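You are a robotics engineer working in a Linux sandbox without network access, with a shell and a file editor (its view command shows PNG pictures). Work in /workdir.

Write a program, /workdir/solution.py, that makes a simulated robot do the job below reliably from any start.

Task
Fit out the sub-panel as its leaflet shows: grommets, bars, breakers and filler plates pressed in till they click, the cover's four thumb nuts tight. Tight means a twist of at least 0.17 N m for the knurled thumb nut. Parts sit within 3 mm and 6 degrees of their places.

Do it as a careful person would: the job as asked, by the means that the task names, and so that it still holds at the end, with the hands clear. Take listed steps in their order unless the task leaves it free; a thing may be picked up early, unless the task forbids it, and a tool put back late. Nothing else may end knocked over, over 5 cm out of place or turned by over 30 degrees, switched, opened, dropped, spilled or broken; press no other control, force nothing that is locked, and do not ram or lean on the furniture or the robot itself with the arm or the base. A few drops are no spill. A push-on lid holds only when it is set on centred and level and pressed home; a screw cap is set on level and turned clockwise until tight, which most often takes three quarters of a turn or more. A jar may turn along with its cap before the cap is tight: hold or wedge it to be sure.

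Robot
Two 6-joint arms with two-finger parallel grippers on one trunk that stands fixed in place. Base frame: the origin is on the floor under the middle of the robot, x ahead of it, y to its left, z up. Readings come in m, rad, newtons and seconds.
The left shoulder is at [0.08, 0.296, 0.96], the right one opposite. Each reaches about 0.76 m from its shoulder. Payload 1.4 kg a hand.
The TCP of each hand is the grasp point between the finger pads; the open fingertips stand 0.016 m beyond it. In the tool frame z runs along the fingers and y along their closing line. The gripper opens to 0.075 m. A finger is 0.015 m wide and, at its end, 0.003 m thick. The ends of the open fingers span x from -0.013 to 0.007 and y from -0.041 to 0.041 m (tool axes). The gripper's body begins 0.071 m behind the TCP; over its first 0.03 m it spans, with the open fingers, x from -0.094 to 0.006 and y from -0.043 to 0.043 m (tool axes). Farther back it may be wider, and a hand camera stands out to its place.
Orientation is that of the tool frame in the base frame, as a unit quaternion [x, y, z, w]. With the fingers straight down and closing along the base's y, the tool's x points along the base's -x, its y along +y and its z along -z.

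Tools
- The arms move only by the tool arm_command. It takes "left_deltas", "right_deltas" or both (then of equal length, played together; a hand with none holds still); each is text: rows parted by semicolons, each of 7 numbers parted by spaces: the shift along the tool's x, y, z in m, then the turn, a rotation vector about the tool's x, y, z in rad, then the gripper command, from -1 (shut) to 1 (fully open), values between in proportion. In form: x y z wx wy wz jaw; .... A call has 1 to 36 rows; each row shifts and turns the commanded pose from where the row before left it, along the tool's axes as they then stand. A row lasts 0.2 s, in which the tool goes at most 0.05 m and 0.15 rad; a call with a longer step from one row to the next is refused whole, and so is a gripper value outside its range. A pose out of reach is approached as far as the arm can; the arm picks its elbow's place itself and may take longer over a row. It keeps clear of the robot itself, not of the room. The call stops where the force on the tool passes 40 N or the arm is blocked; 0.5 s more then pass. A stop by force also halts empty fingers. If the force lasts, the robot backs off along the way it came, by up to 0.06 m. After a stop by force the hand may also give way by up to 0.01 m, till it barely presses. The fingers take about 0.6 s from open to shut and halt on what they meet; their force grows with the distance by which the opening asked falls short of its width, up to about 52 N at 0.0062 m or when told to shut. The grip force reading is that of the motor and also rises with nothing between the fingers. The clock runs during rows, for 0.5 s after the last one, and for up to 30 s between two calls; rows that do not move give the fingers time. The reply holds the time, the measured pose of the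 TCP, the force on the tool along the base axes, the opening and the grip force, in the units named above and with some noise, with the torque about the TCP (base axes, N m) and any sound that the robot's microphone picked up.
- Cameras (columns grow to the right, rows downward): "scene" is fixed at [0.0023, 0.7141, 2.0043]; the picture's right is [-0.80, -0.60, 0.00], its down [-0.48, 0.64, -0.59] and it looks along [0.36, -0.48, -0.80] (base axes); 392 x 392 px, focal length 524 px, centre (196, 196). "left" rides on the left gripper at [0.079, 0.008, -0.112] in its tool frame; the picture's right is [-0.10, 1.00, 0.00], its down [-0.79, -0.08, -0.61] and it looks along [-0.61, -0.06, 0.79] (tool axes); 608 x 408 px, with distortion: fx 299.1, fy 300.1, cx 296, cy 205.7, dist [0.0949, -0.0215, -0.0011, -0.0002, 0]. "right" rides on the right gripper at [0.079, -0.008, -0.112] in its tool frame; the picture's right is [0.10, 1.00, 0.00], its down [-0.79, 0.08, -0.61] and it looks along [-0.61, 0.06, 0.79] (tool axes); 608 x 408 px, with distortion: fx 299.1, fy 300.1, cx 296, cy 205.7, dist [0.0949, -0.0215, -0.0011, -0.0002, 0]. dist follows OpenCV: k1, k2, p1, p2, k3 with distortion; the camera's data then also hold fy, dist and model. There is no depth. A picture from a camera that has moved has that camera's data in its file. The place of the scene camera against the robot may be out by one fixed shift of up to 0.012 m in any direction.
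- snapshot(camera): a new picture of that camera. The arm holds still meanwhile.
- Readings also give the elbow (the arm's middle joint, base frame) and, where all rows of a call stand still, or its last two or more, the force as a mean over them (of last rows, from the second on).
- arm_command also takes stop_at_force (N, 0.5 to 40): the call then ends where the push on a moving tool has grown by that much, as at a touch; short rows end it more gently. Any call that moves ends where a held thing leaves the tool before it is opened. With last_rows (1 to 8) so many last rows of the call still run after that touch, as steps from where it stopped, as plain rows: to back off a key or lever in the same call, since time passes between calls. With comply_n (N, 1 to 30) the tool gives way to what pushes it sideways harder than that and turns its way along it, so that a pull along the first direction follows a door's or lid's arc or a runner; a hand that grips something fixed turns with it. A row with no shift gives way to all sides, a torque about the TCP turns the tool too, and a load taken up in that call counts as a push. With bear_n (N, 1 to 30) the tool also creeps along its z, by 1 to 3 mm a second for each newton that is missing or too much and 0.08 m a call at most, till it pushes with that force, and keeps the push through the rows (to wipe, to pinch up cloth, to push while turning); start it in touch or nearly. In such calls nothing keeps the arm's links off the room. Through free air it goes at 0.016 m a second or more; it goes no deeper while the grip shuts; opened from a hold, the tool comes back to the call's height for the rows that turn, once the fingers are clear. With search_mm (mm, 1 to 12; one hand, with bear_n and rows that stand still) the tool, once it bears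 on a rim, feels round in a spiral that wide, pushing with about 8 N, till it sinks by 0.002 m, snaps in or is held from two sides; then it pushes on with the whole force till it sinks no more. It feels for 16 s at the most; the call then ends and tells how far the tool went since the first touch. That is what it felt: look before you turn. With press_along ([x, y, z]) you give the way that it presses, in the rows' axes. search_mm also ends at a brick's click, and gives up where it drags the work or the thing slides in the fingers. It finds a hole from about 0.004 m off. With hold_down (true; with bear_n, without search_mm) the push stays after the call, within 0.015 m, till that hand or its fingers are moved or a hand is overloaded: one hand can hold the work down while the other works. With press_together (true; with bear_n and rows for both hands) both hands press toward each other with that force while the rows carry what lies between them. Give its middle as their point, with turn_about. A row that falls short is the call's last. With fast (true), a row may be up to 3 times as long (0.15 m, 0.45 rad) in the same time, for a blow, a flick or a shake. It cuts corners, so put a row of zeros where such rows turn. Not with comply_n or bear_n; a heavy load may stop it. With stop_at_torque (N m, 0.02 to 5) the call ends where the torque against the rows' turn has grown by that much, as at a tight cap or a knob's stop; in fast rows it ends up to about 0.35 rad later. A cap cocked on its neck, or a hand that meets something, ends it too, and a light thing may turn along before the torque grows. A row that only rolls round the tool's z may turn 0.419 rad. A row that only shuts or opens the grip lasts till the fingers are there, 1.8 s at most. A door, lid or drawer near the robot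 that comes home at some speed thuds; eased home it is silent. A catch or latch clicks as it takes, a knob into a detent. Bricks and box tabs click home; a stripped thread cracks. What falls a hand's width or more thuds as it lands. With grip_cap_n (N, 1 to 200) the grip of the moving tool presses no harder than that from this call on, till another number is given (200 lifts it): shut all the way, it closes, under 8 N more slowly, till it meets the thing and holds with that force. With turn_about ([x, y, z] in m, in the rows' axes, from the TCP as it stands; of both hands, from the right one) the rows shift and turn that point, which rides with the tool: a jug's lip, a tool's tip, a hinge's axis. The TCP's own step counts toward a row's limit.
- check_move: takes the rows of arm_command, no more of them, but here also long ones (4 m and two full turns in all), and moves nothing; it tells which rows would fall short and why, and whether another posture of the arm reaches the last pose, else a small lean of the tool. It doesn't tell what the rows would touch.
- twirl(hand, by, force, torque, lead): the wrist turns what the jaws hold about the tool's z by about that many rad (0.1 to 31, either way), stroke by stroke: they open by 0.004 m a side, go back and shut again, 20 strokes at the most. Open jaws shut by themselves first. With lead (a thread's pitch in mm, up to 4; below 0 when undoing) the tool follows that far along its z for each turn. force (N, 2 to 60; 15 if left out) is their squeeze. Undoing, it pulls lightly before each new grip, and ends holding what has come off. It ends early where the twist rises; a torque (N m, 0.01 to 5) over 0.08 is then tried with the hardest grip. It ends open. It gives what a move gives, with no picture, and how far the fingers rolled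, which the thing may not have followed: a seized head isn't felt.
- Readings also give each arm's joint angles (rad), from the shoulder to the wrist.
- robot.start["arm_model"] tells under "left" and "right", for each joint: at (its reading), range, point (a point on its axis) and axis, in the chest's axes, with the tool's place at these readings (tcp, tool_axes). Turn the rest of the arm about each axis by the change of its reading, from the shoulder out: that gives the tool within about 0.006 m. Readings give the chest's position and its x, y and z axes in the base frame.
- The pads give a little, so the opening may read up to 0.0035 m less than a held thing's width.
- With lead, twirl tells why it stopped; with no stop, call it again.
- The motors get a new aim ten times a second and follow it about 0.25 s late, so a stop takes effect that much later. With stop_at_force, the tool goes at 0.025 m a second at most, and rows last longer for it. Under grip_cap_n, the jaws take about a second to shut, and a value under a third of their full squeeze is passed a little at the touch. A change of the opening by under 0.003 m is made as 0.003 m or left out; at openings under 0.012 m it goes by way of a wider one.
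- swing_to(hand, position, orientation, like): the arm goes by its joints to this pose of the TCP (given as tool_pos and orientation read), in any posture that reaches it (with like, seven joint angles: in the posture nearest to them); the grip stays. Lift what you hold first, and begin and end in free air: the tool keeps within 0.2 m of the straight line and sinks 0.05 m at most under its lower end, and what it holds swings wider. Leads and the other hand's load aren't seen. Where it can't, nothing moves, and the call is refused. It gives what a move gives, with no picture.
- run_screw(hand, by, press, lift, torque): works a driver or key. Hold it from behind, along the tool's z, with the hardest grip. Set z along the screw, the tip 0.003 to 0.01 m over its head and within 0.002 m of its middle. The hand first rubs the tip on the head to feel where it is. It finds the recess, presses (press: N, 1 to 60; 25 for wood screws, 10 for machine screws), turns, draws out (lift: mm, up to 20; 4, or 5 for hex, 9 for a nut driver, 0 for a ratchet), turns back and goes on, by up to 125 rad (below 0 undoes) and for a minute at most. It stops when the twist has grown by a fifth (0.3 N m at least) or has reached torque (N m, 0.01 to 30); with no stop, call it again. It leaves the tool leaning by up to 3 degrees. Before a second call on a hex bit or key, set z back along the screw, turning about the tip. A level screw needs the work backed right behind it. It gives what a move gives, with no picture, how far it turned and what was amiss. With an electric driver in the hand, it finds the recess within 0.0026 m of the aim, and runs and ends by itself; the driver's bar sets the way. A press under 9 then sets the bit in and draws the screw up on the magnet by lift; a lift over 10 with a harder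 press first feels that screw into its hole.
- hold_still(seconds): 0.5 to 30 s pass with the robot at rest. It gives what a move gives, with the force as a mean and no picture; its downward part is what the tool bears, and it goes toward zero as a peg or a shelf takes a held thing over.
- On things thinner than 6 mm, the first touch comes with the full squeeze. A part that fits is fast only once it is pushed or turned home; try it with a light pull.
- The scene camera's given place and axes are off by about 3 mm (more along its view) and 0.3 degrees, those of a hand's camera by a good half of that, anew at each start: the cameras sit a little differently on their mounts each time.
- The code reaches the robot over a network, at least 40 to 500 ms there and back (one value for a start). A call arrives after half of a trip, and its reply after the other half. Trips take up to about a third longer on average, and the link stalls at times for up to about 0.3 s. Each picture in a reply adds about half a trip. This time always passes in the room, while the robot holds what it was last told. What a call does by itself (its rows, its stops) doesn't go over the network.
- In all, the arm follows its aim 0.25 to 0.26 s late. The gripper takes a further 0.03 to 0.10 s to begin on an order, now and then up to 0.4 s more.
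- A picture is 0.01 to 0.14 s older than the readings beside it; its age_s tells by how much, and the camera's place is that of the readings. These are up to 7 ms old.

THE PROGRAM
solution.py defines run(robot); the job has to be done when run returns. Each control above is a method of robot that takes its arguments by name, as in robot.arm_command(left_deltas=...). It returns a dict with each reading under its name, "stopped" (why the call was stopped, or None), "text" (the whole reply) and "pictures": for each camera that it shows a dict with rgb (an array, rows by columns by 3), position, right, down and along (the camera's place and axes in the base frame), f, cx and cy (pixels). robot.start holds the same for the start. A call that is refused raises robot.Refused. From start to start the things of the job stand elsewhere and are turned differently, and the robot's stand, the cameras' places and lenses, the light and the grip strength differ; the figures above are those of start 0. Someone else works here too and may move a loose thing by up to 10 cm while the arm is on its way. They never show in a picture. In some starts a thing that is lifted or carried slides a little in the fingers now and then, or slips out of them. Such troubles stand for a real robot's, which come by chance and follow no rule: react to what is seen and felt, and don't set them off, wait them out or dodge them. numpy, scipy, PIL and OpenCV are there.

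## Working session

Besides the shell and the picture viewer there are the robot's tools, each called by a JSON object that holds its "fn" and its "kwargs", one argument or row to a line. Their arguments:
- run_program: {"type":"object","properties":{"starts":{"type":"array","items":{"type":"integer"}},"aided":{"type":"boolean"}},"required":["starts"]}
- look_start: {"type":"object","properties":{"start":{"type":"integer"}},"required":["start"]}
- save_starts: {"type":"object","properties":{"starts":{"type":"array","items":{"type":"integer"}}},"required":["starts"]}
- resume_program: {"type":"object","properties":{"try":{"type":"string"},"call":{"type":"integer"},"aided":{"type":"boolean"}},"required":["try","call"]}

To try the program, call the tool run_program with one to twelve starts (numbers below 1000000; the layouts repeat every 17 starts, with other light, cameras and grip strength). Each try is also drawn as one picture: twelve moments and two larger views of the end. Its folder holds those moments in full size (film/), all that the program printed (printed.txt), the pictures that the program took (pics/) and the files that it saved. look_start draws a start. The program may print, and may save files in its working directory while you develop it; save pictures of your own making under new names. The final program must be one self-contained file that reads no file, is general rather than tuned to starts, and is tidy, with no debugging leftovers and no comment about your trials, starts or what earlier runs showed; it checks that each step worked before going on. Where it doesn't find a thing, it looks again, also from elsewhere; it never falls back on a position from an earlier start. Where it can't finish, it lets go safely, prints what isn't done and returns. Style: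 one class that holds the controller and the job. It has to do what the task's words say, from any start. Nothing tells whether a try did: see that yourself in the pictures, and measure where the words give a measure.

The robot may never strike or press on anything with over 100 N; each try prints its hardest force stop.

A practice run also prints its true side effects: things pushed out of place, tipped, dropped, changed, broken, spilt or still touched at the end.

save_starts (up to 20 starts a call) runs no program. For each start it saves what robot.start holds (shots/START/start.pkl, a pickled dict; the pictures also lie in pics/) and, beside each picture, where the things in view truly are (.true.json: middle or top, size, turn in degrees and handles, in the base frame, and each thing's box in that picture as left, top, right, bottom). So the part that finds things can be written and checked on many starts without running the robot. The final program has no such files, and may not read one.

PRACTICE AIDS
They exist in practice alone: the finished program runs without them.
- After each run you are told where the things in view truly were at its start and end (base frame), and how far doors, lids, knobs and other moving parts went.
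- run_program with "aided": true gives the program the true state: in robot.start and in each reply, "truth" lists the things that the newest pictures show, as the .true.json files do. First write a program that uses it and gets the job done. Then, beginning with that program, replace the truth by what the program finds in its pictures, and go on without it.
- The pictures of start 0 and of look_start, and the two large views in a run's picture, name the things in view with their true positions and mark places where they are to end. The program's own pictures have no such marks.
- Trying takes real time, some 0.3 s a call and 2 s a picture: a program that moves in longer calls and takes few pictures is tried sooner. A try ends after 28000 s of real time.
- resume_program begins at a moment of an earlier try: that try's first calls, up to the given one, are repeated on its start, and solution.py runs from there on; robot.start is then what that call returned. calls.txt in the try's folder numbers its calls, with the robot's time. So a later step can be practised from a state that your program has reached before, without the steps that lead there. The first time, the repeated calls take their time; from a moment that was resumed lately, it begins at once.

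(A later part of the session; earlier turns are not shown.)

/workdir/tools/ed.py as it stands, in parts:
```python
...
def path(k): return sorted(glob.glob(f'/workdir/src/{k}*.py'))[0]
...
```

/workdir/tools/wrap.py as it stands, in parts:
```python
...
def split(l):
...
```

{"fn": "run_program", "kwargs": {
  "starts": [216,217,218,219,220,221,222,223],
  "aided": false
}}

```text
start 216: the program ran to its end; ended at 3260 s after 1479 calls; force stops 0; side effects: none; picture: runs/050_start216/film.png
truly, at the start (base frame, m): panel cover middle [0.402, -0.5, 0.751], turned 73.0 degrees; cable grommet middle [0.332, -0.034, 0.75], turned 110.0 degrees; cable grommet middle [0.338, -0.258, 0.75], turned 142.0 degrees; cable grommet middle [0.272, -0.018, 0.75], turned -104.0 degrees; neutral bar middle [0.304, 0.09, 0.748], turned 165.0 degrees; ground bar middle [0.296, 0.34, 0.748], turned -153.0 degrees; twenty amp breaker middle [0.597, 0.061, 0.777], turned -134.0 degrees; fifteen amp breaker middle [0.538, 0.143, 0.752], turned 56.0 degrees; fifteen amp breaker middle [0.305, 0.161, 0.752], turned 0.0 degrees; twenty amp breaker middle [0.572, 0.293, 0.752], turned 176.0 degrees; fifteen amp breaker middle [0.436, 0.22, 0.752], turned -88.0 degrees; twenty amp breaker middle [0.399, 0.124, 0.752], turned 35.0 degrees; thirty amp breaker middle [0.448, 0.364, 0.766], turned 161.0 degrees; knurled thumb nut middle [0.311, -0.082, 0.747], turned 94.0 degrees; knurled thumb nut middle [0.301, -0.196, 0.747], turned -162.0 degrees; knurled thumb nut middle [0.326, -0.145, 0.747], turned 174.0 degrees
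truly, at the end (base frame, m): panel cover middle [0.469, -0.129, 0.835], turned -90.0 degrees; fifteen amp breaker middle [0.488, -0.169, 0.81], turned -90.0 degrees; twenty amp breaker middle [0.488, -0.117, 0.81], turned -90.0 degrees; fifteen amp breaker middle [0.488, -0.195, 0.81], turned -90.0 degrees; twenty amp breaker middle [0.488, -0.143, 0.81], turned -90.0 degrees; knurled thumb nut middle [0.383, 0.017, 0.833], turned -66.0 degrees; knurled thumb nut middle [0.557, -0.277, 0.833], turned 55.0 degrees; knurled thumb nut middle [0.383, -0.277, 0.833], turned 107.0 degrees; filler plate middle [0.487, -0.221, 0.828], turned 90.0 degrees; filler plate middle [0.487, -0.247, 0.828], turned -90.0 degrees
The panel is fitted out.

start 217: the program ran to its end; ended at 2947 s after 1470 calls; force stops 0; side effects: none; picture: runs/050_start217/film.png
truly, at the start (base frame, m): panel cover middle [0.422, -0.434, 0.751], turned 90.0 degrees; cable grommet middle [0.28, 0.361, 0.75], turned -55.0 degrees; cable grommet middle [0.262, -0.073, 0.75], turned 176.0 degrees; cable grommet middle [0.329, -0.039, 0.75], turned -117.0 degrees; neutral bar middle [0.395, 0.209, 0.748], turned -178.0 degrees; ground bar middle [0.28, 0.184, 0.748], turned -123.0 degrees; twenty amp breaker middle [0.598, 0.15, 0.752], turned -91.0 degrees; fifteen amp breaker middle [0.564, 0.402, 0.752], turned -151.0 degrees; fifteen amp breaker middle [0.511, 0.263, 0.752], turned -163.0 degrees; twenty amp breaker middle [0.619, 0.325, 0.753], turned -134.0 degrees; fifteen amp breaker middle [0.381, 0.159, 0.777], turned -100.0 degrees; twenty amp breaker middle [0.299, 0.064, 0.752], turned 15.0 degrees; thirty amp breaker middle [0.457, 0.402, 0.766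], turned -145.0 degrees; knurled thumb nut middle [0.319, -0.128, 0.747], turned -33.0 degrees; knurled thumb nut middle [0.281, -0.197, 0.747], turned -1.0 degrees; knurled thumb nut middle [0.26, -0.138, 0.747], turned 130.0 degrees
truly, at the end (base frame, m): panel cover middle [0.469, -0.081, 0.835], turned -90.0 degrees; twenty amp breaker middle [0.488, -0.014, 0.81], turned -90.0 degrees; fifteen amp breaker middle [0.488, -0.119, 0.81], turned -90.0 degrees; fifteen amp breaker middle [0.488, -0.145, 0.81], turned -90.0 degrees; twenty amp breaker middle [0.488, -0.067, 0.81], turned -90.0 degrees; fifteen amp breaker middle [0.488, -0.041, 0.81], turned -90.0 degrees; twenty amp breaker middle [0.488, -0.093, 0.81], turned -91.0 degrees; thirty amp breaker middle [0.488, 0.025, 0.81], turned -90.0 degrees; knurled thumb nut middle [0.557, 0.067, 0.833], turned -47.0 degrees; knurled thumb nut middle [0.557, -0.227, 0.833], turned -117.0 degrees; knurled thumb nut middle [0.383, -0.227, 0.833], turned -34.0 degrees; knurled thumb nut middle [0.383, 0.067, 0.833], turned -2.0 degrees; filler plate middle [0.487, -0.199, 0.828], turned 90.0 degrees; filler plate middle [0.487, -0.172, 0.828], turned -90.0 degrees
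The panel is fitted out.

start 218: the program ran to its end; ended at 4048 s after 1580 calls; force stops 0; side effects: none; picture: runs/050_start218/film.png
truly, at the start (base frame, m): panel cover middle [0.33, -0.518, 0.751], turned -162.0 degrees; cable grommet middle [0.414, 0.157, 0.75], turned 156.0 degrees; cable grommet middle [0.326, 0.067, 0.75], turned -165.0 degrees; cable grommet middle [0.306, -0.33, 0.75], turned 114.0 degrees; neutral bar middle [0.231, 0.077, 0.748], turned 173.0 degrees; ground bar middle [0.263, 0.281, 0.751], turned -97.0 degrees; twenty amp breaker middle [0.449, 0.069, 0.777], turned 82.0 degrees; fifteen amp breaker middle [0.197, 0.268, 0.752], turned 153.0 degrees; fifteen amp breaker middle [0.467, 0.235, 0.752], turned 103.0 degrees; twenty amp breaker middle [0.355, 0.37, 0.752], turned 78.0 degrees; fifteen amp breaker middle [0.432, 0.305, 0.752], turned 134.0 degrees; twenty amp breaker middle [0.326, 0.173, 0.752], turned 100.0 degrees; thirty amp breaker middle [0.485, 0.15, 0.766], turned -89.0 degrees; knurled thumb nut middle [0.234, -0.251, 0.747], turned -79.0 degrees; knurled thumb nut middle [0.236, -0.143, 0.747], turned -91.0 degrees; filler plate middle [0.252, 0.156, 0.749], turned 179.0 degrees
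truly, at the end (base frame, m): panel cover middle [0.37, -0.131, 0.835], turned -90.0 degrees; twenty amp breaker middle [0.388, -0.143, 0.81], turned -90.0 degrees; fifteen amp breaker middle [0.388, -0.091, 0.81], turned -90.0 degrees; fifteen amp breaker middle [0.388, -0.195, 0.81], turned -90.0 degrees; twenty amp breaker middle [0.388, -0.064, 0.81], turned -90.0 degrees; fifteen amp breaker middle [0.388, -0.169, 0.81], turned -90.0 degrees; twenty amp breaker middle [0.388, -0.117, 0.81], turned -90.0 degrees; thirty amp breaker middle [0.388, -0.025, 0.81], turned -90.0 degrees; knurled thumb nut middle [0.457, -0.277, 0.833], turned -101.0 degrees; knurled thumb nut middle [0.283, -0.277, 0.833], turned -130.0 degrees; knurled thumb nut middle [0.283, 0.017, 0.833], turned 153.0 degrees; knurled thumb nut middle [0.457, 0.017, 0.833], turned 53.0 degrees; filler plate middle [0.388, -0.223, 0.828], turned 90.0 degrees; filler plate middle [0.388, -0.249, 0.828], turned 90.0 degrees
truly, parts that move: return carton back top flap turns from 90 (shut) to 0 (open) degrees: 0 at the start, 0 to 0 on the way, 0 at the end; return carton front top flap turns from 90 (shut) to 0 (open) degrees: 0 at the start, 0 to 0 on the way, 0 at the end; return carton left top flap turns from 90 (shut) to 0 (open) degrees: 0 at the start, 0 to 0 on the way, 0 at the end
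The panel is fitted out.

start 219: the program ran to its end; ended at 3346 s after 1620 calls; force stops 1, the hardest at 40 N; side effects: none; picture: runs/050_start219/film.png
truly, at the start (base frame, m): panel cover middle [0.377, -0.39, 0.751], turned -7.0 degrees; cable grommet middle [0.248, 0.046, 0.75], turned -110.0 degrees; cable grommet middle [0.225, 0.234, 0.75], turned -156.0 degrees; cable grommet middle [0.567, 0.174, 0.75], turned 52.0 degrees; neutral bar middle [0.305, 0.282, 0.751], turned -90.0 degrees; ground bar middle [0.412, 0.486, 0.748], turned -92.0 degrees; twenty amp breaker middle [0.509, 0.263, 0.777], turned -99.0 degrees; fifteen amp breaker middle [0.525, 0.357, 0.752], turned 142.0 degrees; fifteen amp breaker middle [0.548, 0.511, 0.752], turned 39.0 degrees; twenty amp breaker middle [0.502, 0.426, 0.777], turned -90.0 degrees; fifteen amp breaker middle [0.383, 0.245, 0.752], turned 40.0 degrees; twenty amp breaker middle [0.233, 0.476, 0.752], turned 30.0 degrees; thirty amp breaker middle [0.416, 0.366, 0.777], turned -98.0 degrees; knurled thumb nut middle [0.287, 0.193, 0.747], turned 4.0 degrees; knurled thumb nut middle [0.254, -0.135, 0.747], turned 116.0 degrees; knurled thumb nut middle [0.269, -0.06, 0.747], turned 176.0 degrees
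truly, at the end (base frame, m): panel cover middle [0.42, 0.021, 0.835], turned -90.0 degrees; twenty amp breaker middle [0.438, 0.033, 0.81], turned -90.0 degrees; fifteen amp breaker middle [0.438, -0.019, 0.81], turned -90.0 degrees; fifteen amp breaker middle [0.438, -0.046, 0.81], turned -90.0 degrees; twenty amp breaker middle [0.438, 0.086, 0.81], turned -90.0 degrees; fifteen amp breaker middle [0.438, 0.059, 0.81], turned -90.0 degrees; twenty amp breaker middle [0.438, 0.007, 0.81], turned -90.0 degrees; thirty amp breaker middle [0.438, 0.125, 0.81], turned -89.0 degrees; knurled thumb nut middle [0.507, 0.167, 0.833], turned 173.0 degrees; knurled thumb nut middle [0.507, -0.127, 0.833], turned 17.0 degrees; knurled thumb nut middle [0.333, -0.127, 0.833], turned -36.0 degrees; knurled thumb nut middle [0.333, 0.167, 0.833], turned -85.0 degrees; filler plate middle [0.437, -0.097, 0.828], turned 90.0 degrees; filler plate middle [0.437, -0.071, 0.828], turned 90.0 degrees
The panel is fitted out.

start 220: the program ran to its end; ended at 3310 s after 1452 calls; force stops 0; side effects: none; picture: runs/050_start220/film.png
truly, at the start (base frame, m): panel cover middle [0.404, -0.319, 0.751], turned -2.0 degrees; cable grommet middle [0.288, 0.089, 0.75], turned -91.0 degrees; cable grommet middle [0.263, -0.084, 0.75], turned 117.0 degrees; cable grommet middle [0.287, 0.02, 0.75], turned -146.0 degrees; neutral bar middle [0.226, 0.263, 0.748], turned 71.0 degrees; ground bar middle [0.401, 0.387, 0.748], turned 71.0 degrees; twenty amp breaker middle [0.553, 0.207, 0.777], turned -118.0 degrees; fifteen amp breaker middle [0.552, 0.304, 0.752], turned -89.0 degrees; fifteen amp breaker middle [0.317, 0.512, 0.752], turned 49.0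 degrees; twenty amp breaker middle [0.447, 0.285, 0.752], turned -174.0 degrees; fifteen amp breaker middle [0.257, 0.356, 0.752], turned 117.0 degrees; twenty amp breaker middle [0.332, 0.256, 0.752], turned 41.0 degrees; thirty amp breaker middle [0.44, 0.504, 0.766], turned -86.0 degrees; knurled thumb nut middle [0.284, -0.142, 0.747], turned -44.0 degrees; knurled thumb nut middle [0.212, 0.01, 0.747], turned -82.0 degrees; knurled thumb nut middle [0.193, 0.159, 0.747], turned 148.0 degrees
truly, at the end (base frame, m): panel cover middle [0.419, 0.021, 0.835], turned -90.0 degrees; twenty amp breaker middle [0.438, 0.086, 0.81], turned -90.0 degrees; fifteen amp breaker middle [0.438, 0.059, 0.81], turned -89.0 degrees; fifteen amp breaker middle [0.438, -0.045, 0.81], turned -90.0 degrees; twenty amp breaker middle [0.438, 0.007, 0.81], turned -89.0 degrees; fifteen amp breaker middle [0.438, -0.019, 0.81], turned -90.0 degrees; twenty amp breaker middle [0.438, 0.033, 0.81], turned -90.0 degrees; thirty amp breaker middle [0.438, 0.125, 0.81], turned -90.0 degrees; knurled thumb nut middle [0.507, 0.167, 0.833], turned 55.0 degrees; knurled thumb nut middle [0.507, -0.127, 0.833], turned -45.0 degrees; knurled thumb nut middle [0.333, -0.127, 0.833], turned 147.0 degrees; knurled thumb nut middle [0.333, 0.167, 0.833], turned -49.0 degrees; filler plate middle [0.437, -0.097, 0.828], turned -90.0 degrees; filler plate middle [0.437, -0.07, 0.828], turned -90.0 degrees
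The panel is fitted out.

start 221: the program ran to its end; ended at 4321 s after 1937 calls; force stops 2, the hardest at 40 N; side effects: none; picture: runs/050_start221/film.png
truly, at the start (base frame, m): panel cover middle [0.537, -0.443, 0.751], turned -25.0 degrees; cable grommet middle [0.372, 0.213, 0.75], turned 136.0 degrees; cable grommet middle [0.385, -0.12, 0.75], turned 62.0 degrees; neutral bar middle [0.448, 0.191, 0.748], turned -132.0 degrees; ground bar middle [0.44, 0.324, 0.751], turned -96.0 degrees; twenty amp breaker middle [0.617, 0.151, 0.752], turned 1.0 degrees; fifteen amp breaker middle [0.733, 0.221, 0.752], turned 177.0 degrees; fifteen amp breaker middle [0.639, 0.229, 0.752], turned -16.0 degrees; twenty amp breaker middle [0.664, 0.404, 0.752], turned 66.0 degrees; fifteen amp breaker middle [0.499, 0.117, 0.777], turned -83.0 degrees; twenty amp breaker middle [0.54, 0.21, 0.777], turned -90.0 degrees; thirty amp breaker middle [0.532, 0.294, 0.777], turned -89.0 degrees; knurled thumb nut middle [0.429, -0.179, 0.747], turned 51.0 degrees; knurled thumb nut middle [0.413, 0.03, 0.747], turned -26.0 degrees; knurled thumb nut middle [0.432, -0.018, 0.747], turned 163.0 degrees; knurled thumb nut middle [0.518, 0.402, 0.747], turned 35.0 degrees
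truly, at the end (base frame, m): panel cover middle [0.569, -0.079, 0.835], turned -90.0 degrees; twenty amp breaker middle [0.588, -0.093, 0.81], turned -90.0 degrees; fifteen amp breaker middle [0.588, -0.145, 0.81], turned -89.0 degrees; fifteen amp breaker middle [0.588, -0.119, 0.81], turned -89.0 degrees; twenty amp breaker middle [0.588, -0.067, 0.81], turned -89.0 degrees; fifteen amp breaker middle [0.588, -0.041, 0.81], turned -89.0 degrees; twenty amp breaker middle [0.588, -0.015, 0.81], turned -89.0 degrees; thirty amp breaker middle [0.588, 0.025, 0.81], turned -91.0 degrees; knurled thumb nut middle [0.657, -0.227, 0.833], turned 10.0 degrees; knurled thumb nut middle [0.483, -0.227, 0.833], turned 102.0 degrees; knurled thumb nut middle [0.657, 0.067, 0.833], turned 110.0 degrees; knurled thumb nut middle [0.483, 0.067, 0.833], turned -45.0 degrees; filler plate middle [0.588, -0.197, 0.828], turned -90.0 degrees; filler plate middle [0.588, -0.17, 0.828], turned -89.0 degrees
The panel is fitted out.

start 222: the program ran to its end; ended at 3635 s after 1921 calls; force stops 0; side effects: none; picture: runs/050_start222/film.png
truly, at the start (base frame, m): panel cover middle [0.541, -0.464, 0.751], turned 168.0 degrees; cable grommet middle [0.438, 0.075, 0.75], turned -162.0 degrees; cable grommet middle [0.497, -0.276, 0.75], turned -122.0 degrees; cable grommet middle [0.438, 0.021, 0.75], turned 97.0 degrees; neutral bar middle [0.416, 0.396, 0.748], turned 175.0 degrees; ground bar middle [0.423, 0.309, 0.748], turned -90.0 degrees; twenty amp breaker middle [0.705, 0.142, 0.752], turned -139.0 degrees; fifteen amp breaker middle [0.672, 0.217, 0.752], turned -64.0 degrees; fifteen amp breaker middle [0.529, 0.233, 0.752], turned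 28.0 degrees; twenty amp breaker middle [0.66, 0.413, 0.752], turned 117.0 degrees; fifteen amp breaker middle [0.562, 0.139, 0.752], turned 119.0 degrees; twenty amp breaker middle [0.632, 0.309, 0.752], turned -89.0 degrees; thirty amp breaker middle [0.446, 0.193, 0.766], turned -14.0 degrees; knurled thumb nut middle [0.409, -0.071, 0.747], turned 126.0 degrees; knurled thumb nut middle [0.394, -0.171, 0.747], turned -132.0 degrees; knurled thumb nut middle [0.352, -0.242, 0.747], turned -113.0 degrees
truly, at the end (base frame, m): panel cover middle [0.569, -0.08, 0.835], turned -90.0 degrees; twenty amp breaker middle [0.588, -0.093, 0.81], turned -89.0 degrees; fifteen amp breaker middle [0.588, -0.145, 0.81], turned -90.0 degrees; fifteen amp breaker middle [0.588, -0.04, 0.81], turned -90.0 degrees; twenty amp breaker middle [0.588, -0.014, 0.81], turned -90.0 degrees; fifteen amp breaker middle [0.588, -0.119, 0.81], turned -90.0 degrees; twenty amp breaker middle [0.588, -0.067, 0.81], turned -90.0 degrees; thirty amp breaker middle [0.588, 0.025, 0.81], turned -90.0 degrees; knurled thumb nut middle [0.483, 0.067, 0.833], turned 126.0 degrees; knurled thumb nut middle [0.657, -0.227, 0.833], turned -156.0 degrees; knurled thumb nut middle [0.483, -0.227, 0.833], turned 151.0 degrees; knurled thumb nut middle [0.657, 0.067, 0.833], turned 144.0 degrees; filler plate middle [0.588, -0.171, 0.828], turned -90.0 degrees; filler plate middle [0.588, -0.198, 0.828], turned 90.0 degrees
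The panel is fitted out.

start 223: the program ran to its end; ended at 2871 s after 1410 calls; force stops 0; side effects: none; picture: runs/050_start223/film.png
truly, at the start (base frame, m): panel cover middle [0.442, -0.499, 0.751], turned -1.0 degrees; cable grommet middle [0.292, 0.105, 0.75], turned 69.0 degrees; cable grommet middle [0.306, 0.001, 0.75], turned -5.0 degrees; cable grommet middle [0.323, -0.123, 0.75], turned -52.0 degrees; neutral bar middle [0.345, 0.133, 0.748], turned -93.0 degrees; ground bar middle [0.392, 0.204, 0.748], turned 89.0 degrees; twenty amp breaker middle [0.549, 0.107, 0.777], turned -85.0 degrees; fifteen amp breaker middle [0.552, 0.16, 0.777], turned -90.0 degrees; fifteen amp breaker middle [0.541, 0.247, 0.752], turned 180.0 degrees; twenty amp breaker middle [0.607, 0.357, 0.752], turned 12.0 degrees; fifteen amp breaker middle [0.413, 0.087, 0.777], turned -55.0 degrees; twenty amp breaker middle [0.443, 0.217, 0.752], turned -13.0 degrees; thirty amp breaker middle [0.313, 0.249, 0.766], turned -19.0 degrees; knurled thumb nut middle [0.307, -0.308, 0.747], turned -167.0 degrees; knurled thumb nut middle [0.324, -0.068, 0.747], turned 82.0 degrees; knurled thumb nut middle [0.588, -0.331, 0.747], turned -12.0 degrees
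truly, at the end (base frame, m): panel cover middle [0.47, -0.129, 0.835], turned -90.0 degrees; fifteen amp breaker middle [0.488, -0.169, 0.81], turned -89.0 degrees; fifteen amp breaker middle [0.488, -0.196, 0.81], turned -90.0 degrees; twenty amp breaker middle [0.488, -0.143, 0.81], turned -89.0 degrees; twenty amp breaker middle [0.488, -0.117, 0.81], turned -90.0 degrees; knurled thumb nut middle [0.557, -0.277, 0.833], turned 27.0 degrees; knurled thumb nut middle [0.383, -0.277, 0.833], turned -1.0 degrees; knurled thumb nut middle [0.557, 0.017, 0.833], turned -15.0 degrees; filler plate middle [0.488, -0.247, 0.828], turned -90.0 degrees; filler plate middle [0.488, -0.221, 0.828], turned 90.0 degrees
The panel is fitted out.
```

```bash
cd /workdir
cmp solution.py solution_final_049.py && echo "solution.py unchanged"; python3 tools/lint.py; for s in 216 217 218 219 220 221 222 223; do cmp -s solution.py runs/050_start$s/solution.py && echo -n "same "; echo "$s: $(cat runs/050_start$s/printed.txt) | swing_to calls: $(grep -c swing runs/050_start$s/calls.txt)"; done; for s in 214 215; do echo "$s: swing_to calls: $(grep -c swing runs/049_start$s/calls.txt)"; done
python3 - <<'EOF'
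import cv2,glob,numpy as np
out=[]
for r in ['049_start214','049_start215']+[f'050_start{s}' for s in range(216,224)]:
    im=cv2.imread(sorted(glob.glob(f'runs/{r}/film/*.png'))[-1])
    c=cv2.resize(im[90:290,200:440],None,fx=1.6,fy=1.6,interpolation=cv2.INTER_CUBIC)
    cv2.putText(c,r,(3,14),0,.5,(0,255,255),1); out.append(c)
out+= [np.zeros_like(out[0])]*2
cv2.imwrite('v/ends.png',np.vstack([np.hstack(out[i:i+4]) for i in range(0,12,4)]))
EOF
```

```text
solution.py unchanged
unused def __init__
attrs never read []
undefined []
same 216: The panel is fitted out. | swing_to calls: 7
same 217: The panel is fitted out. | swing_to calls: 6
same 218: The panel is fitted out. | swing_to calls: 7
same 219: The panel is fitted out. | swing_to calls: 17
same 220: The panel is fitted out. | swing_to calls: 13
same 221: The panel is fitted out. | swing_to calls: 12
same 222: The panel is fitted out. | swing_to calls: 6
same 223: The panel is fitted out. | swing_to calls: 4
214: swing_to calls: 6
215: swing_to calls: 7
```

View /workdir/v/ends.png

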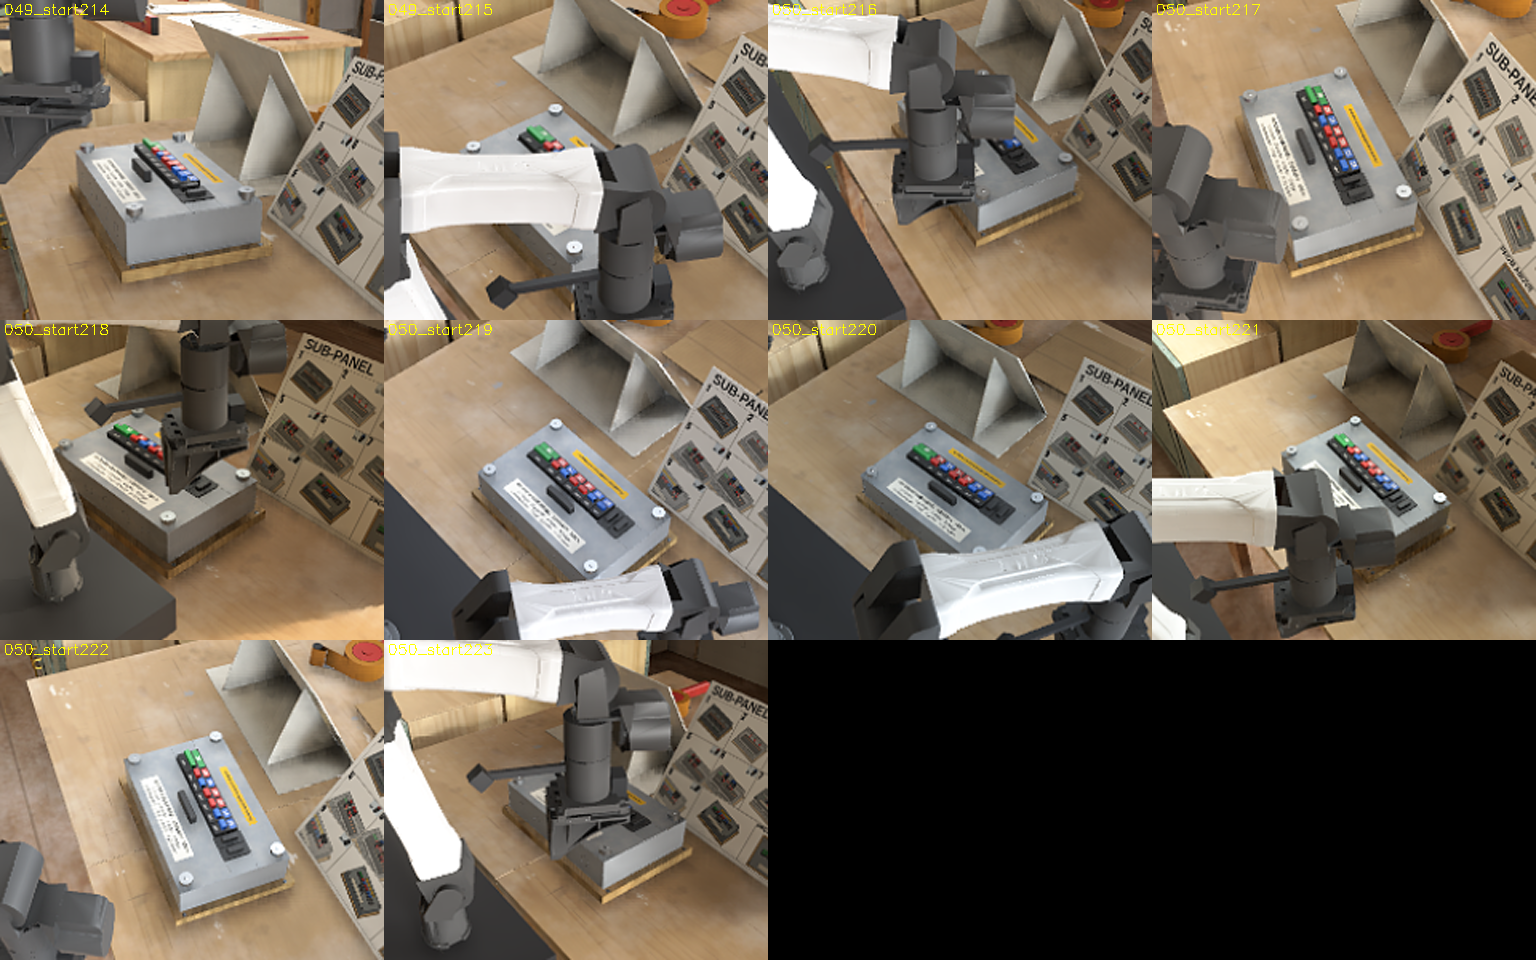

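```bash
cd /workdir; cat src/j_seat.py | grep -v '#dbg' | sed -n 1,230p
```

```text
    # ------------------------------------------------------------ seating a part

    def seen_pose(self, view, thing, pose, at, spread):
        """Where a view shows a fixed thing (None: the panel), judged at one place on it."""
        back = inv(view.pose)
        others = [(model, back @ T) for model, T in self.scene(thing)[1 if thing else 2:]]
        problem = view, thing.kind.model if thing else PANEL, back @ pose, others
        found = fit(*problem, stiffness(spread, 0.004, at), (5, 3, 2, 1.5))
        if found and found.score < 0.45:
            found = seek(*problem, stiffness(3 * spread, 0.01, at))
        return view.pose @ found.T if found and found.score > 0.45 and found.count > 80 else pose

    def sight_seat(self, hand, seat):
        """Look at the held part and at its seat (given on the panel); gives the tool's pose that would seat it."""
        view = self.look(hand)
        if not self.fit_held(view, hand):
            raise Setback('the part does not show in the fingers')
        if hand.held.kind.name.endswith('breaker'):
            self.check_ends(view, hand)
        panel = self.seen_pose(view, None, self.panel, seat, 0.001)
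        for cover in self.parts if hand.held.kind.name == 'filler plate' else ():
            if cover.kind.name == 'cover':
                at = inv(cover.pose) @ self.panel @ seat
                shift = put(inv(panel) @ self.seen_pose(view, cover, cover.pose, at, 0.0015), at[:3, 3]) - seat[:3, 3]
                seat = frame(shift * (0.3, 1, 0)) @ seat
        return panel @ seat @ hand.grip.tool

    def hover(self, hand, seat):
        """Bring the held part as near over its seat as it can go untouched; gives the tool's pose that would seat it."""
        part, heights, sides = hand.held, np.arange(0.11, 0.011, -0.002), np.outer((0, 0.003, -0.003), self.panel[:3, X])
        poses = lifted(frame(sides)[:, None] @ self.panel @ seat, heights)
        room = gaps(self.scene(part)[1:], put(poses, part.kind.skin)).min(-1)
        clear = np.cumprod(room > 0.004, 1).sum(1)
        side = np.argmax(clear + (3, 0, 0))
        high, low = heights[clear[0] - 1] + 0.003, heights[clear[side] - 1]
        self.rest(self.other(hand))
        self.travel(hand, self.raised(hand, lifted(self.panel @ seat @ hand.grip.tool, high), 0.02))
        for step in range(2):
            T = self.sight_seat(hand, seat)
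            for height in (high, low)[:1 + step * bool(side)]:
                goal = lifted(frame(sides[side]) @ T, height)
                self.slide(hand, goal)
                self.settle(hand, goal, 0.001, self.foot(hand))
        return T

    @staticmethod
    def foot(hand):
        return inv(hand.grip.tool)[:3, 3]

    def lower(self, hand, T):
        """Let the held part down over its place till a light push sinks it no more; gives its height."""
        point = self.foot(hand)
        lowest, stalls = self.miss(hand, T, point)[Z], 0
        while stalls < 3 and lowest > -0.006:
            if stalls < 2:
                self.correct(hand, lifted(T, self.miss(hand, T, point)[Z] - 0.003 - 0.001 * stalls), point, 0, False)
            else:
                self.press(hand, T, np.outer((1, 2, 2), -UP), point)
            height = self.miss(hand, T, point)[Z]
            lowest, stalls = (height, 0) if height < lowest - 0.001 else (lowest, stalls + 1)
        return self.miss(hand, T, point)[Z]

    def wiggle(self, hand, T, sway):
        """Rub the held part round over its seat under a light load, so that it drops in where it is caught on a rim."""
        angle, size = np.arange(34) * 0.55, np.r_[np.linspace(0.25, 1, 30), 0.75, 0.5, 0.25, 0] * sway
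        self.press(hand, T, np.c_[size * np.cos(angle), size * np.sin(angle), np.full(34, -2.0)], self.foot(hand))
        return self.miss(hand, T, self.foot(hand))[Z]

    def enter(self, hand, seat, depth, sway):
        """Feel the held part into its seat; yields the tool's pose each time that it sinks to within a depth of it.

        Each try goes where the seat is likeliest to be; a camera errs the most along its line of sight."""
        T, deflections = self.hover(hand, seat), 0
        sight = put(T, self.foot(hand)) - (T @ self.camera_mount(hand))[:3, 3]
        spread = 0.001 ** 2 * np.eye(3) + 0.0025 ** 2 * np.outer(sight * (1, 1, 0), sight * (1, 1, 0)) / (sight @ sight)
        odds = np.exp(-0.5 * (NUDGES @ np.linalg.inv(spread) * NUDGES).sum(1))
        for count in range(9 if sway else 14):
            if count:
                self.slide(hand, lifted(self.tool(hand), 0.008))
                T = self.sight_seat(hand, seat)
            nudge = NUDGES[(np.exp(-(norm(NUDGES[:, None] - NUDGES) / 0.0014) ** 2) @ odds).argmax()]
            aim = frame(nudge) @ T
            self.settle(hand, lifted(aim, self.miss(hand, T, self.foot(hand))[Z]), 0.001, self.foot(hand), 5, 0.003)
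            height = self.lower(hand, aim)
            for _ in range(3):
                if sway and height > -0.0005:
                    before, height = height, self.wiggle(hand, aim, sway)
                    if height < depth or height > before - 0.0015:
                        break
                    height = self.lower(hand, aim)
            miss = self.miss(hand, T, self.foot(hand)) * (1, 1, 0)
            if height < -0.006:
                self.slide(hand, lifted(aim, 0.01), 0.006, False)
                raise Setback('the part sinks past its seat')
            if height < depth and norm(miss) < 0.006:
                yield frame(miss) @ T
            for tried in (miss, nudge):
                odds *= 1 - 0.6 * np.exp(-(norm(NUDGES - tried) / 0.0016) ** 2)
            deflections += norm(miss - nudge) > 0.0045
            if deflections > 2:
                break

    def leave(self, hand, pose, spare):
        part, hand.held = hand.held, None
        part.pose, part.fitted = pose, True
        self.let_go(hand, spare)
        self.withdraw(hand)
        return part

    def push_home(self, hand, seat):
        """Press the held part into its seat, ever harder till it clicks."""
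        self.clicked, ramp = False, np.r_[np.linspace(0.1, 1, 10), 1, 1, 1, np.linspace(0.85, 0, 7)]
        depth = 0.006 if hand.held.kind.name == 'grommet' else 0.004
        for hardest, T in zip((25, 30, 36), self.enter(hand, seat, depth, SWAY)):
            for force in np.linspace(14, hardest, 3):
                try:
                    self.press(hand, T, np.outer(force * ramp, -UP), self.foot(hand))
                except Setback:
                    self.check_hold(hand)
                    self.regain(hand)
                if self.clicked:
                    self.leave(hand, self.panel @ seat, 0.005)
                    return True
        return False

    def lay_cover(self, hand, seat):
        for _ in self.enter(hand, seat, 0.004, SWAY):
            cover = self.leave(hand, self.panel @ seat, 0.012)
            self.recheck(self.look(hand), cover)
            return True
        return False

    def start_nut(self, hand, seat):
        for _ in self.enter(hand, seat, 0.011, 0):
            self.leave(hand, self.panel @ seat, 0.012)
            return True
        return False

    # ------------------------------------------------------------ winding a nut down

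    def best_arc(self, nut):
        """The hand, and its poses in steps of 3 degrees clockwise, that turn a nut the farthest in one stroke."""
        grips, best = grips_of(nut.kind.name), NS(value=0)
        tools = lifted((nut.pose @ about(Z, np.radians(np.arange(0, -720, -3))))[:, None] @ grips.tool, 0.001)
        for hand in self.hands:
            postures = self.joints(hand, tools[:120])
            free = (slack(hand.arm, postures) > 0.08) & (tools[0, :, Z, Z] < -0.4)
            free[free] = self.arm_room(hand, postures[free], self.obstacles(nut), 0.038) > 0.0015
            for bend, worth in ((0.8, 1), (0, 0.5)):
                run = np.zeros(len(grips.tool), int)
                for i, row in enumerate(np.tile(free & (postures[..., 2] > bend), (2, 1))):
                    run = np.minimum((run + 1) * row, 80)
                    value = run * worth * grips.worth * tools[0, :, Z, Z] ** 2
                    k = value.argmax()
                    if value[k] > best.value:
                        best = NS(value=value[k], hand=hand, tools=tools[i + 1 - run[k]:i + 1, k], grip=subset(grips, k))
        if best.value < 1:
            raise Setback('no hand can turn the nut')
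        return best

    def grip_nut(self, hand, T, point, squeeze):
        self.settle(hand, T, 0.0012, point, tries=5)
        self.set_jaw(hand, 0, grip_cap_n=squeeze)
        if abs(hand.width - 0.023) > 0.003:
            raise Setback('the nut is not between the fingers')

    def twist_on(self, hand):
        """The twist on a nut, as both the wrist's lag and the reading show it."""
        lag = (hand.aim - hand.q - hand.bias - STICTION)[5] * SPRINGS[5] / -self.tool(hand)[Z, Z]
        return min(lag, hand.moment[Z])

    def turn(self, hand, pieces, **options):
        """Turn the gripped nut along an arc, piece by piece; True as soon as it takes the full twist."""
        for piece in pieces:
            self.move(hand, self.joints(hand, piece), free=False, **options)
            if self.twist_on(hand) > TIGHT:
                return True
        return False

    def wind(self, nut):
        """Turn a nut down its stud stroke by stroke, till it takes the full twist."""
        arc = self.best_arc(nut)
        hand, point, limit, snug, tight = arc.hand, inv(arc.grip.tool)[:3, 3], max(9, nut.turns + 3), False, False
        self.rest(self.other(hand))
        hand.jaw = 2 * 0.038 / FULL_OPENING - 1
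        self.travel(hand, self.raised(hand, arc.tools[0], 0.04))
        at = inv(self.panel) @ nut.pose
        panel = self.seen_pose(self.look(hand), None, self.panel, at, 0.001)
        tools = frame(put(panel, at[:3, 3]) - nut.pose[:3, 3]) @ arc.tools
        self.settle(hand, lifted(tools[0], 0.02), 0.002, point)
        self.slide(hand, tools[0])
        while nut.turns < limit:
            self.grip_nut(hand, tools[0], point, 35 if nut.turns < 5 and not snug else 200)
            if snug:
                tight, snug = self.turn(hand, tools[1:12, None]), False
            else:
                late = nut.turns + len(tools) / 120 > 5.3
                try:
                    pieces = np.array_split(tools[1:], late * len(tools) // 20 + 1)
                    snug = self.turn(hand, pieces, stop_at_torque=0.25 if late else 0.35) or nut.turns > 7
                except Setback:
                    snug = True
            done = norm(twist(inv(tools) @ self.tool(hand))[:, 3:]).argmin()
            nut.turns += (done + 1) / 120
            self.set_jaw(hand, 0.038, grip_cap_n=200)
            if hand.astray:
                self.regain(hand)
            if tight:
                break
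            self.move(hand, self.joints(hand, tools[done::-1]))
        self.withdraw(hand)
        return tight
```

```bash
cd /workdir; cat > /tmp/ev.py <<'EOF'
import glob,re,json,sys
def load(r):
    calls=[l.split() for l in open(f'runs/{r}/calls.txt')]
    fs=sorted(glob.glob(f'runs/{r}/pics/*.png'),key=lambda f:int(re.findall(r'/(\d+)_[a-z]+\.png',f)[-1]))[3:]
    sn=[c for c in calls if c[3]=='snapshot']
    assert len(fs)==len(sn),(len(fs),len(sn))
    return calls,[(int(c[0]),float(c[1]),f) for c,f in zip(sn,fs)]
RUNS=[f'049_start{s}' for s in range(208,216)]+[f'050_start{s}' for s in range(216,224)]
if __name__=='__main__':
    for r in RUNS:
        calls,sn=load(r)
        sw=[(int(c[0]),float(c[1])) for c in calls if c[3]=='swing_to']
        print(r,len(sn),'pics;',' '.join(f'{n}@{t:.0f}' for n,t in sw))
EOF
python3 /tmp/ev.py
```

```text
049_start208 134 pics; 81@200 96@232 116@270 118@273 119@274 982@1920 992@1934 1273@2581 1284@2599
049_start209 126 pics; 876@1873 888@1895 1042@2288 1165@2590 1213@2660 1216@2669 1420@3136 1433@3157
049_start210 142 pics; 914@1872 924@1888 1068@2242 1095@2274 1206@2549 1213@2564 1322@2836 1348@2865 1437@3018
049_start211 144 pics; 945@2015 1093@2359 1223@2657 1230@2672 1430@3118 1459@3172
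049_start212 255 pics; 424@829 425@830 884@1769 895@1785 1148@2375 1160@2394
049_start213 136 pics; 933@2084 961@2126 971@2150 1155@2608 1278@2927 1290@2950
049_start214 139 pics; 154@357 155@358 627@1320 628@1321 881@1850 893@1868
049_start215 117 pics; 790@1544 805@1563 1086@2208 1133@2274 1136@2283 1233@2557 1243@2575
050_start216 129 pics; 862@1858 871@1874 1022@2236 1157@2558 1199@2639 1365@3037 1391@3084
050_start217 127 pics; 844@1677 855@1692 1145@2319 1154@2336 1345@2738 1370@2781
050_start218 179 pics; 203@500 207@530 1131@2905 1140@2922 1245@3224 1362@3530 1374@3552
050_start219 145 pics; 143@308 162@340 163@341 254@548 288@614 289@615 869@1726 871@1728 1052@2112 1059@2124 1163@2399 1283@2690 1314@2746 1446@3041 1471@3068 1501@3117 1585@3277
050_start220 148 pics; 143@376 167@424 168@425 703@1582 704@1583 946@2103 961@2123 1048@2374 1083@2431 1195@2719 1209@2742 1346@3109 1451@3304
050_start221 211 pics; 982@2324 983@2325 996@2346 1000@2351 1001@2352 1163@2722 1173@2740 1207@2792 1515@3507 1531@3531 1842@4131 1852@4150
050_start222 130 pics; 976@1901 985@1918 1363@2706 1373@2722 1812@3444 1824@3463
050_start223 130 pics; 1111@2266 1126@2285 1298@2669 1325@2714
```

```bash
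cd /workdir; cat > /tmp/ev2.py <<'EOF'
import sys; sys.path.insert(0,'/tmp')
from ev import *
import cv2,numpy as np
def tile(t,sc=0.52):
    im=cv2.resize(cv2.rotate(cv2.imread(t[2]),cv2.ROTATE_180),None,fx=sc,fy=sc,interpolation=cv2.INTER_AREA)
    cv2.putText(im,f"{t[2].split('/')[1][-3:]} c{t[0]} {t[1]:.0f}s {t[2].split('_')[-1][0]}",(3,14),0,.5,(0,255,255),1); return im
rows=[]
for r,c in [('049_start214',154),('049_start214',627),('050_start219',162),('050_start219',288),('050_start220',167),('050_start220',703),('050_start221',982),('050_start221',1000)]:
    calls,sn=load(r)
    rows.append(np.hstack([tile(t) for t in [s for s in sn if s[0]<c][-2:]+[s for s in sn if s[0]>c][:3]]))
cv2.imwrite('v/stops.png',np.vstack(rows))
rows=[]
for r in ['049_start215','050_start216','050_start223']:
    calls,sn=load(r)
    rows.append(np.hstack([tile(t) for t in sn[-14:][:5]])); rows.append(np.hstack([tile(t) for t in sn[-5:]]))
cv2.imwrite('v/hidden.png',np.vstack(rows))
EOF
python3 /tmp/ev2.py
```

```text
(no output)
```

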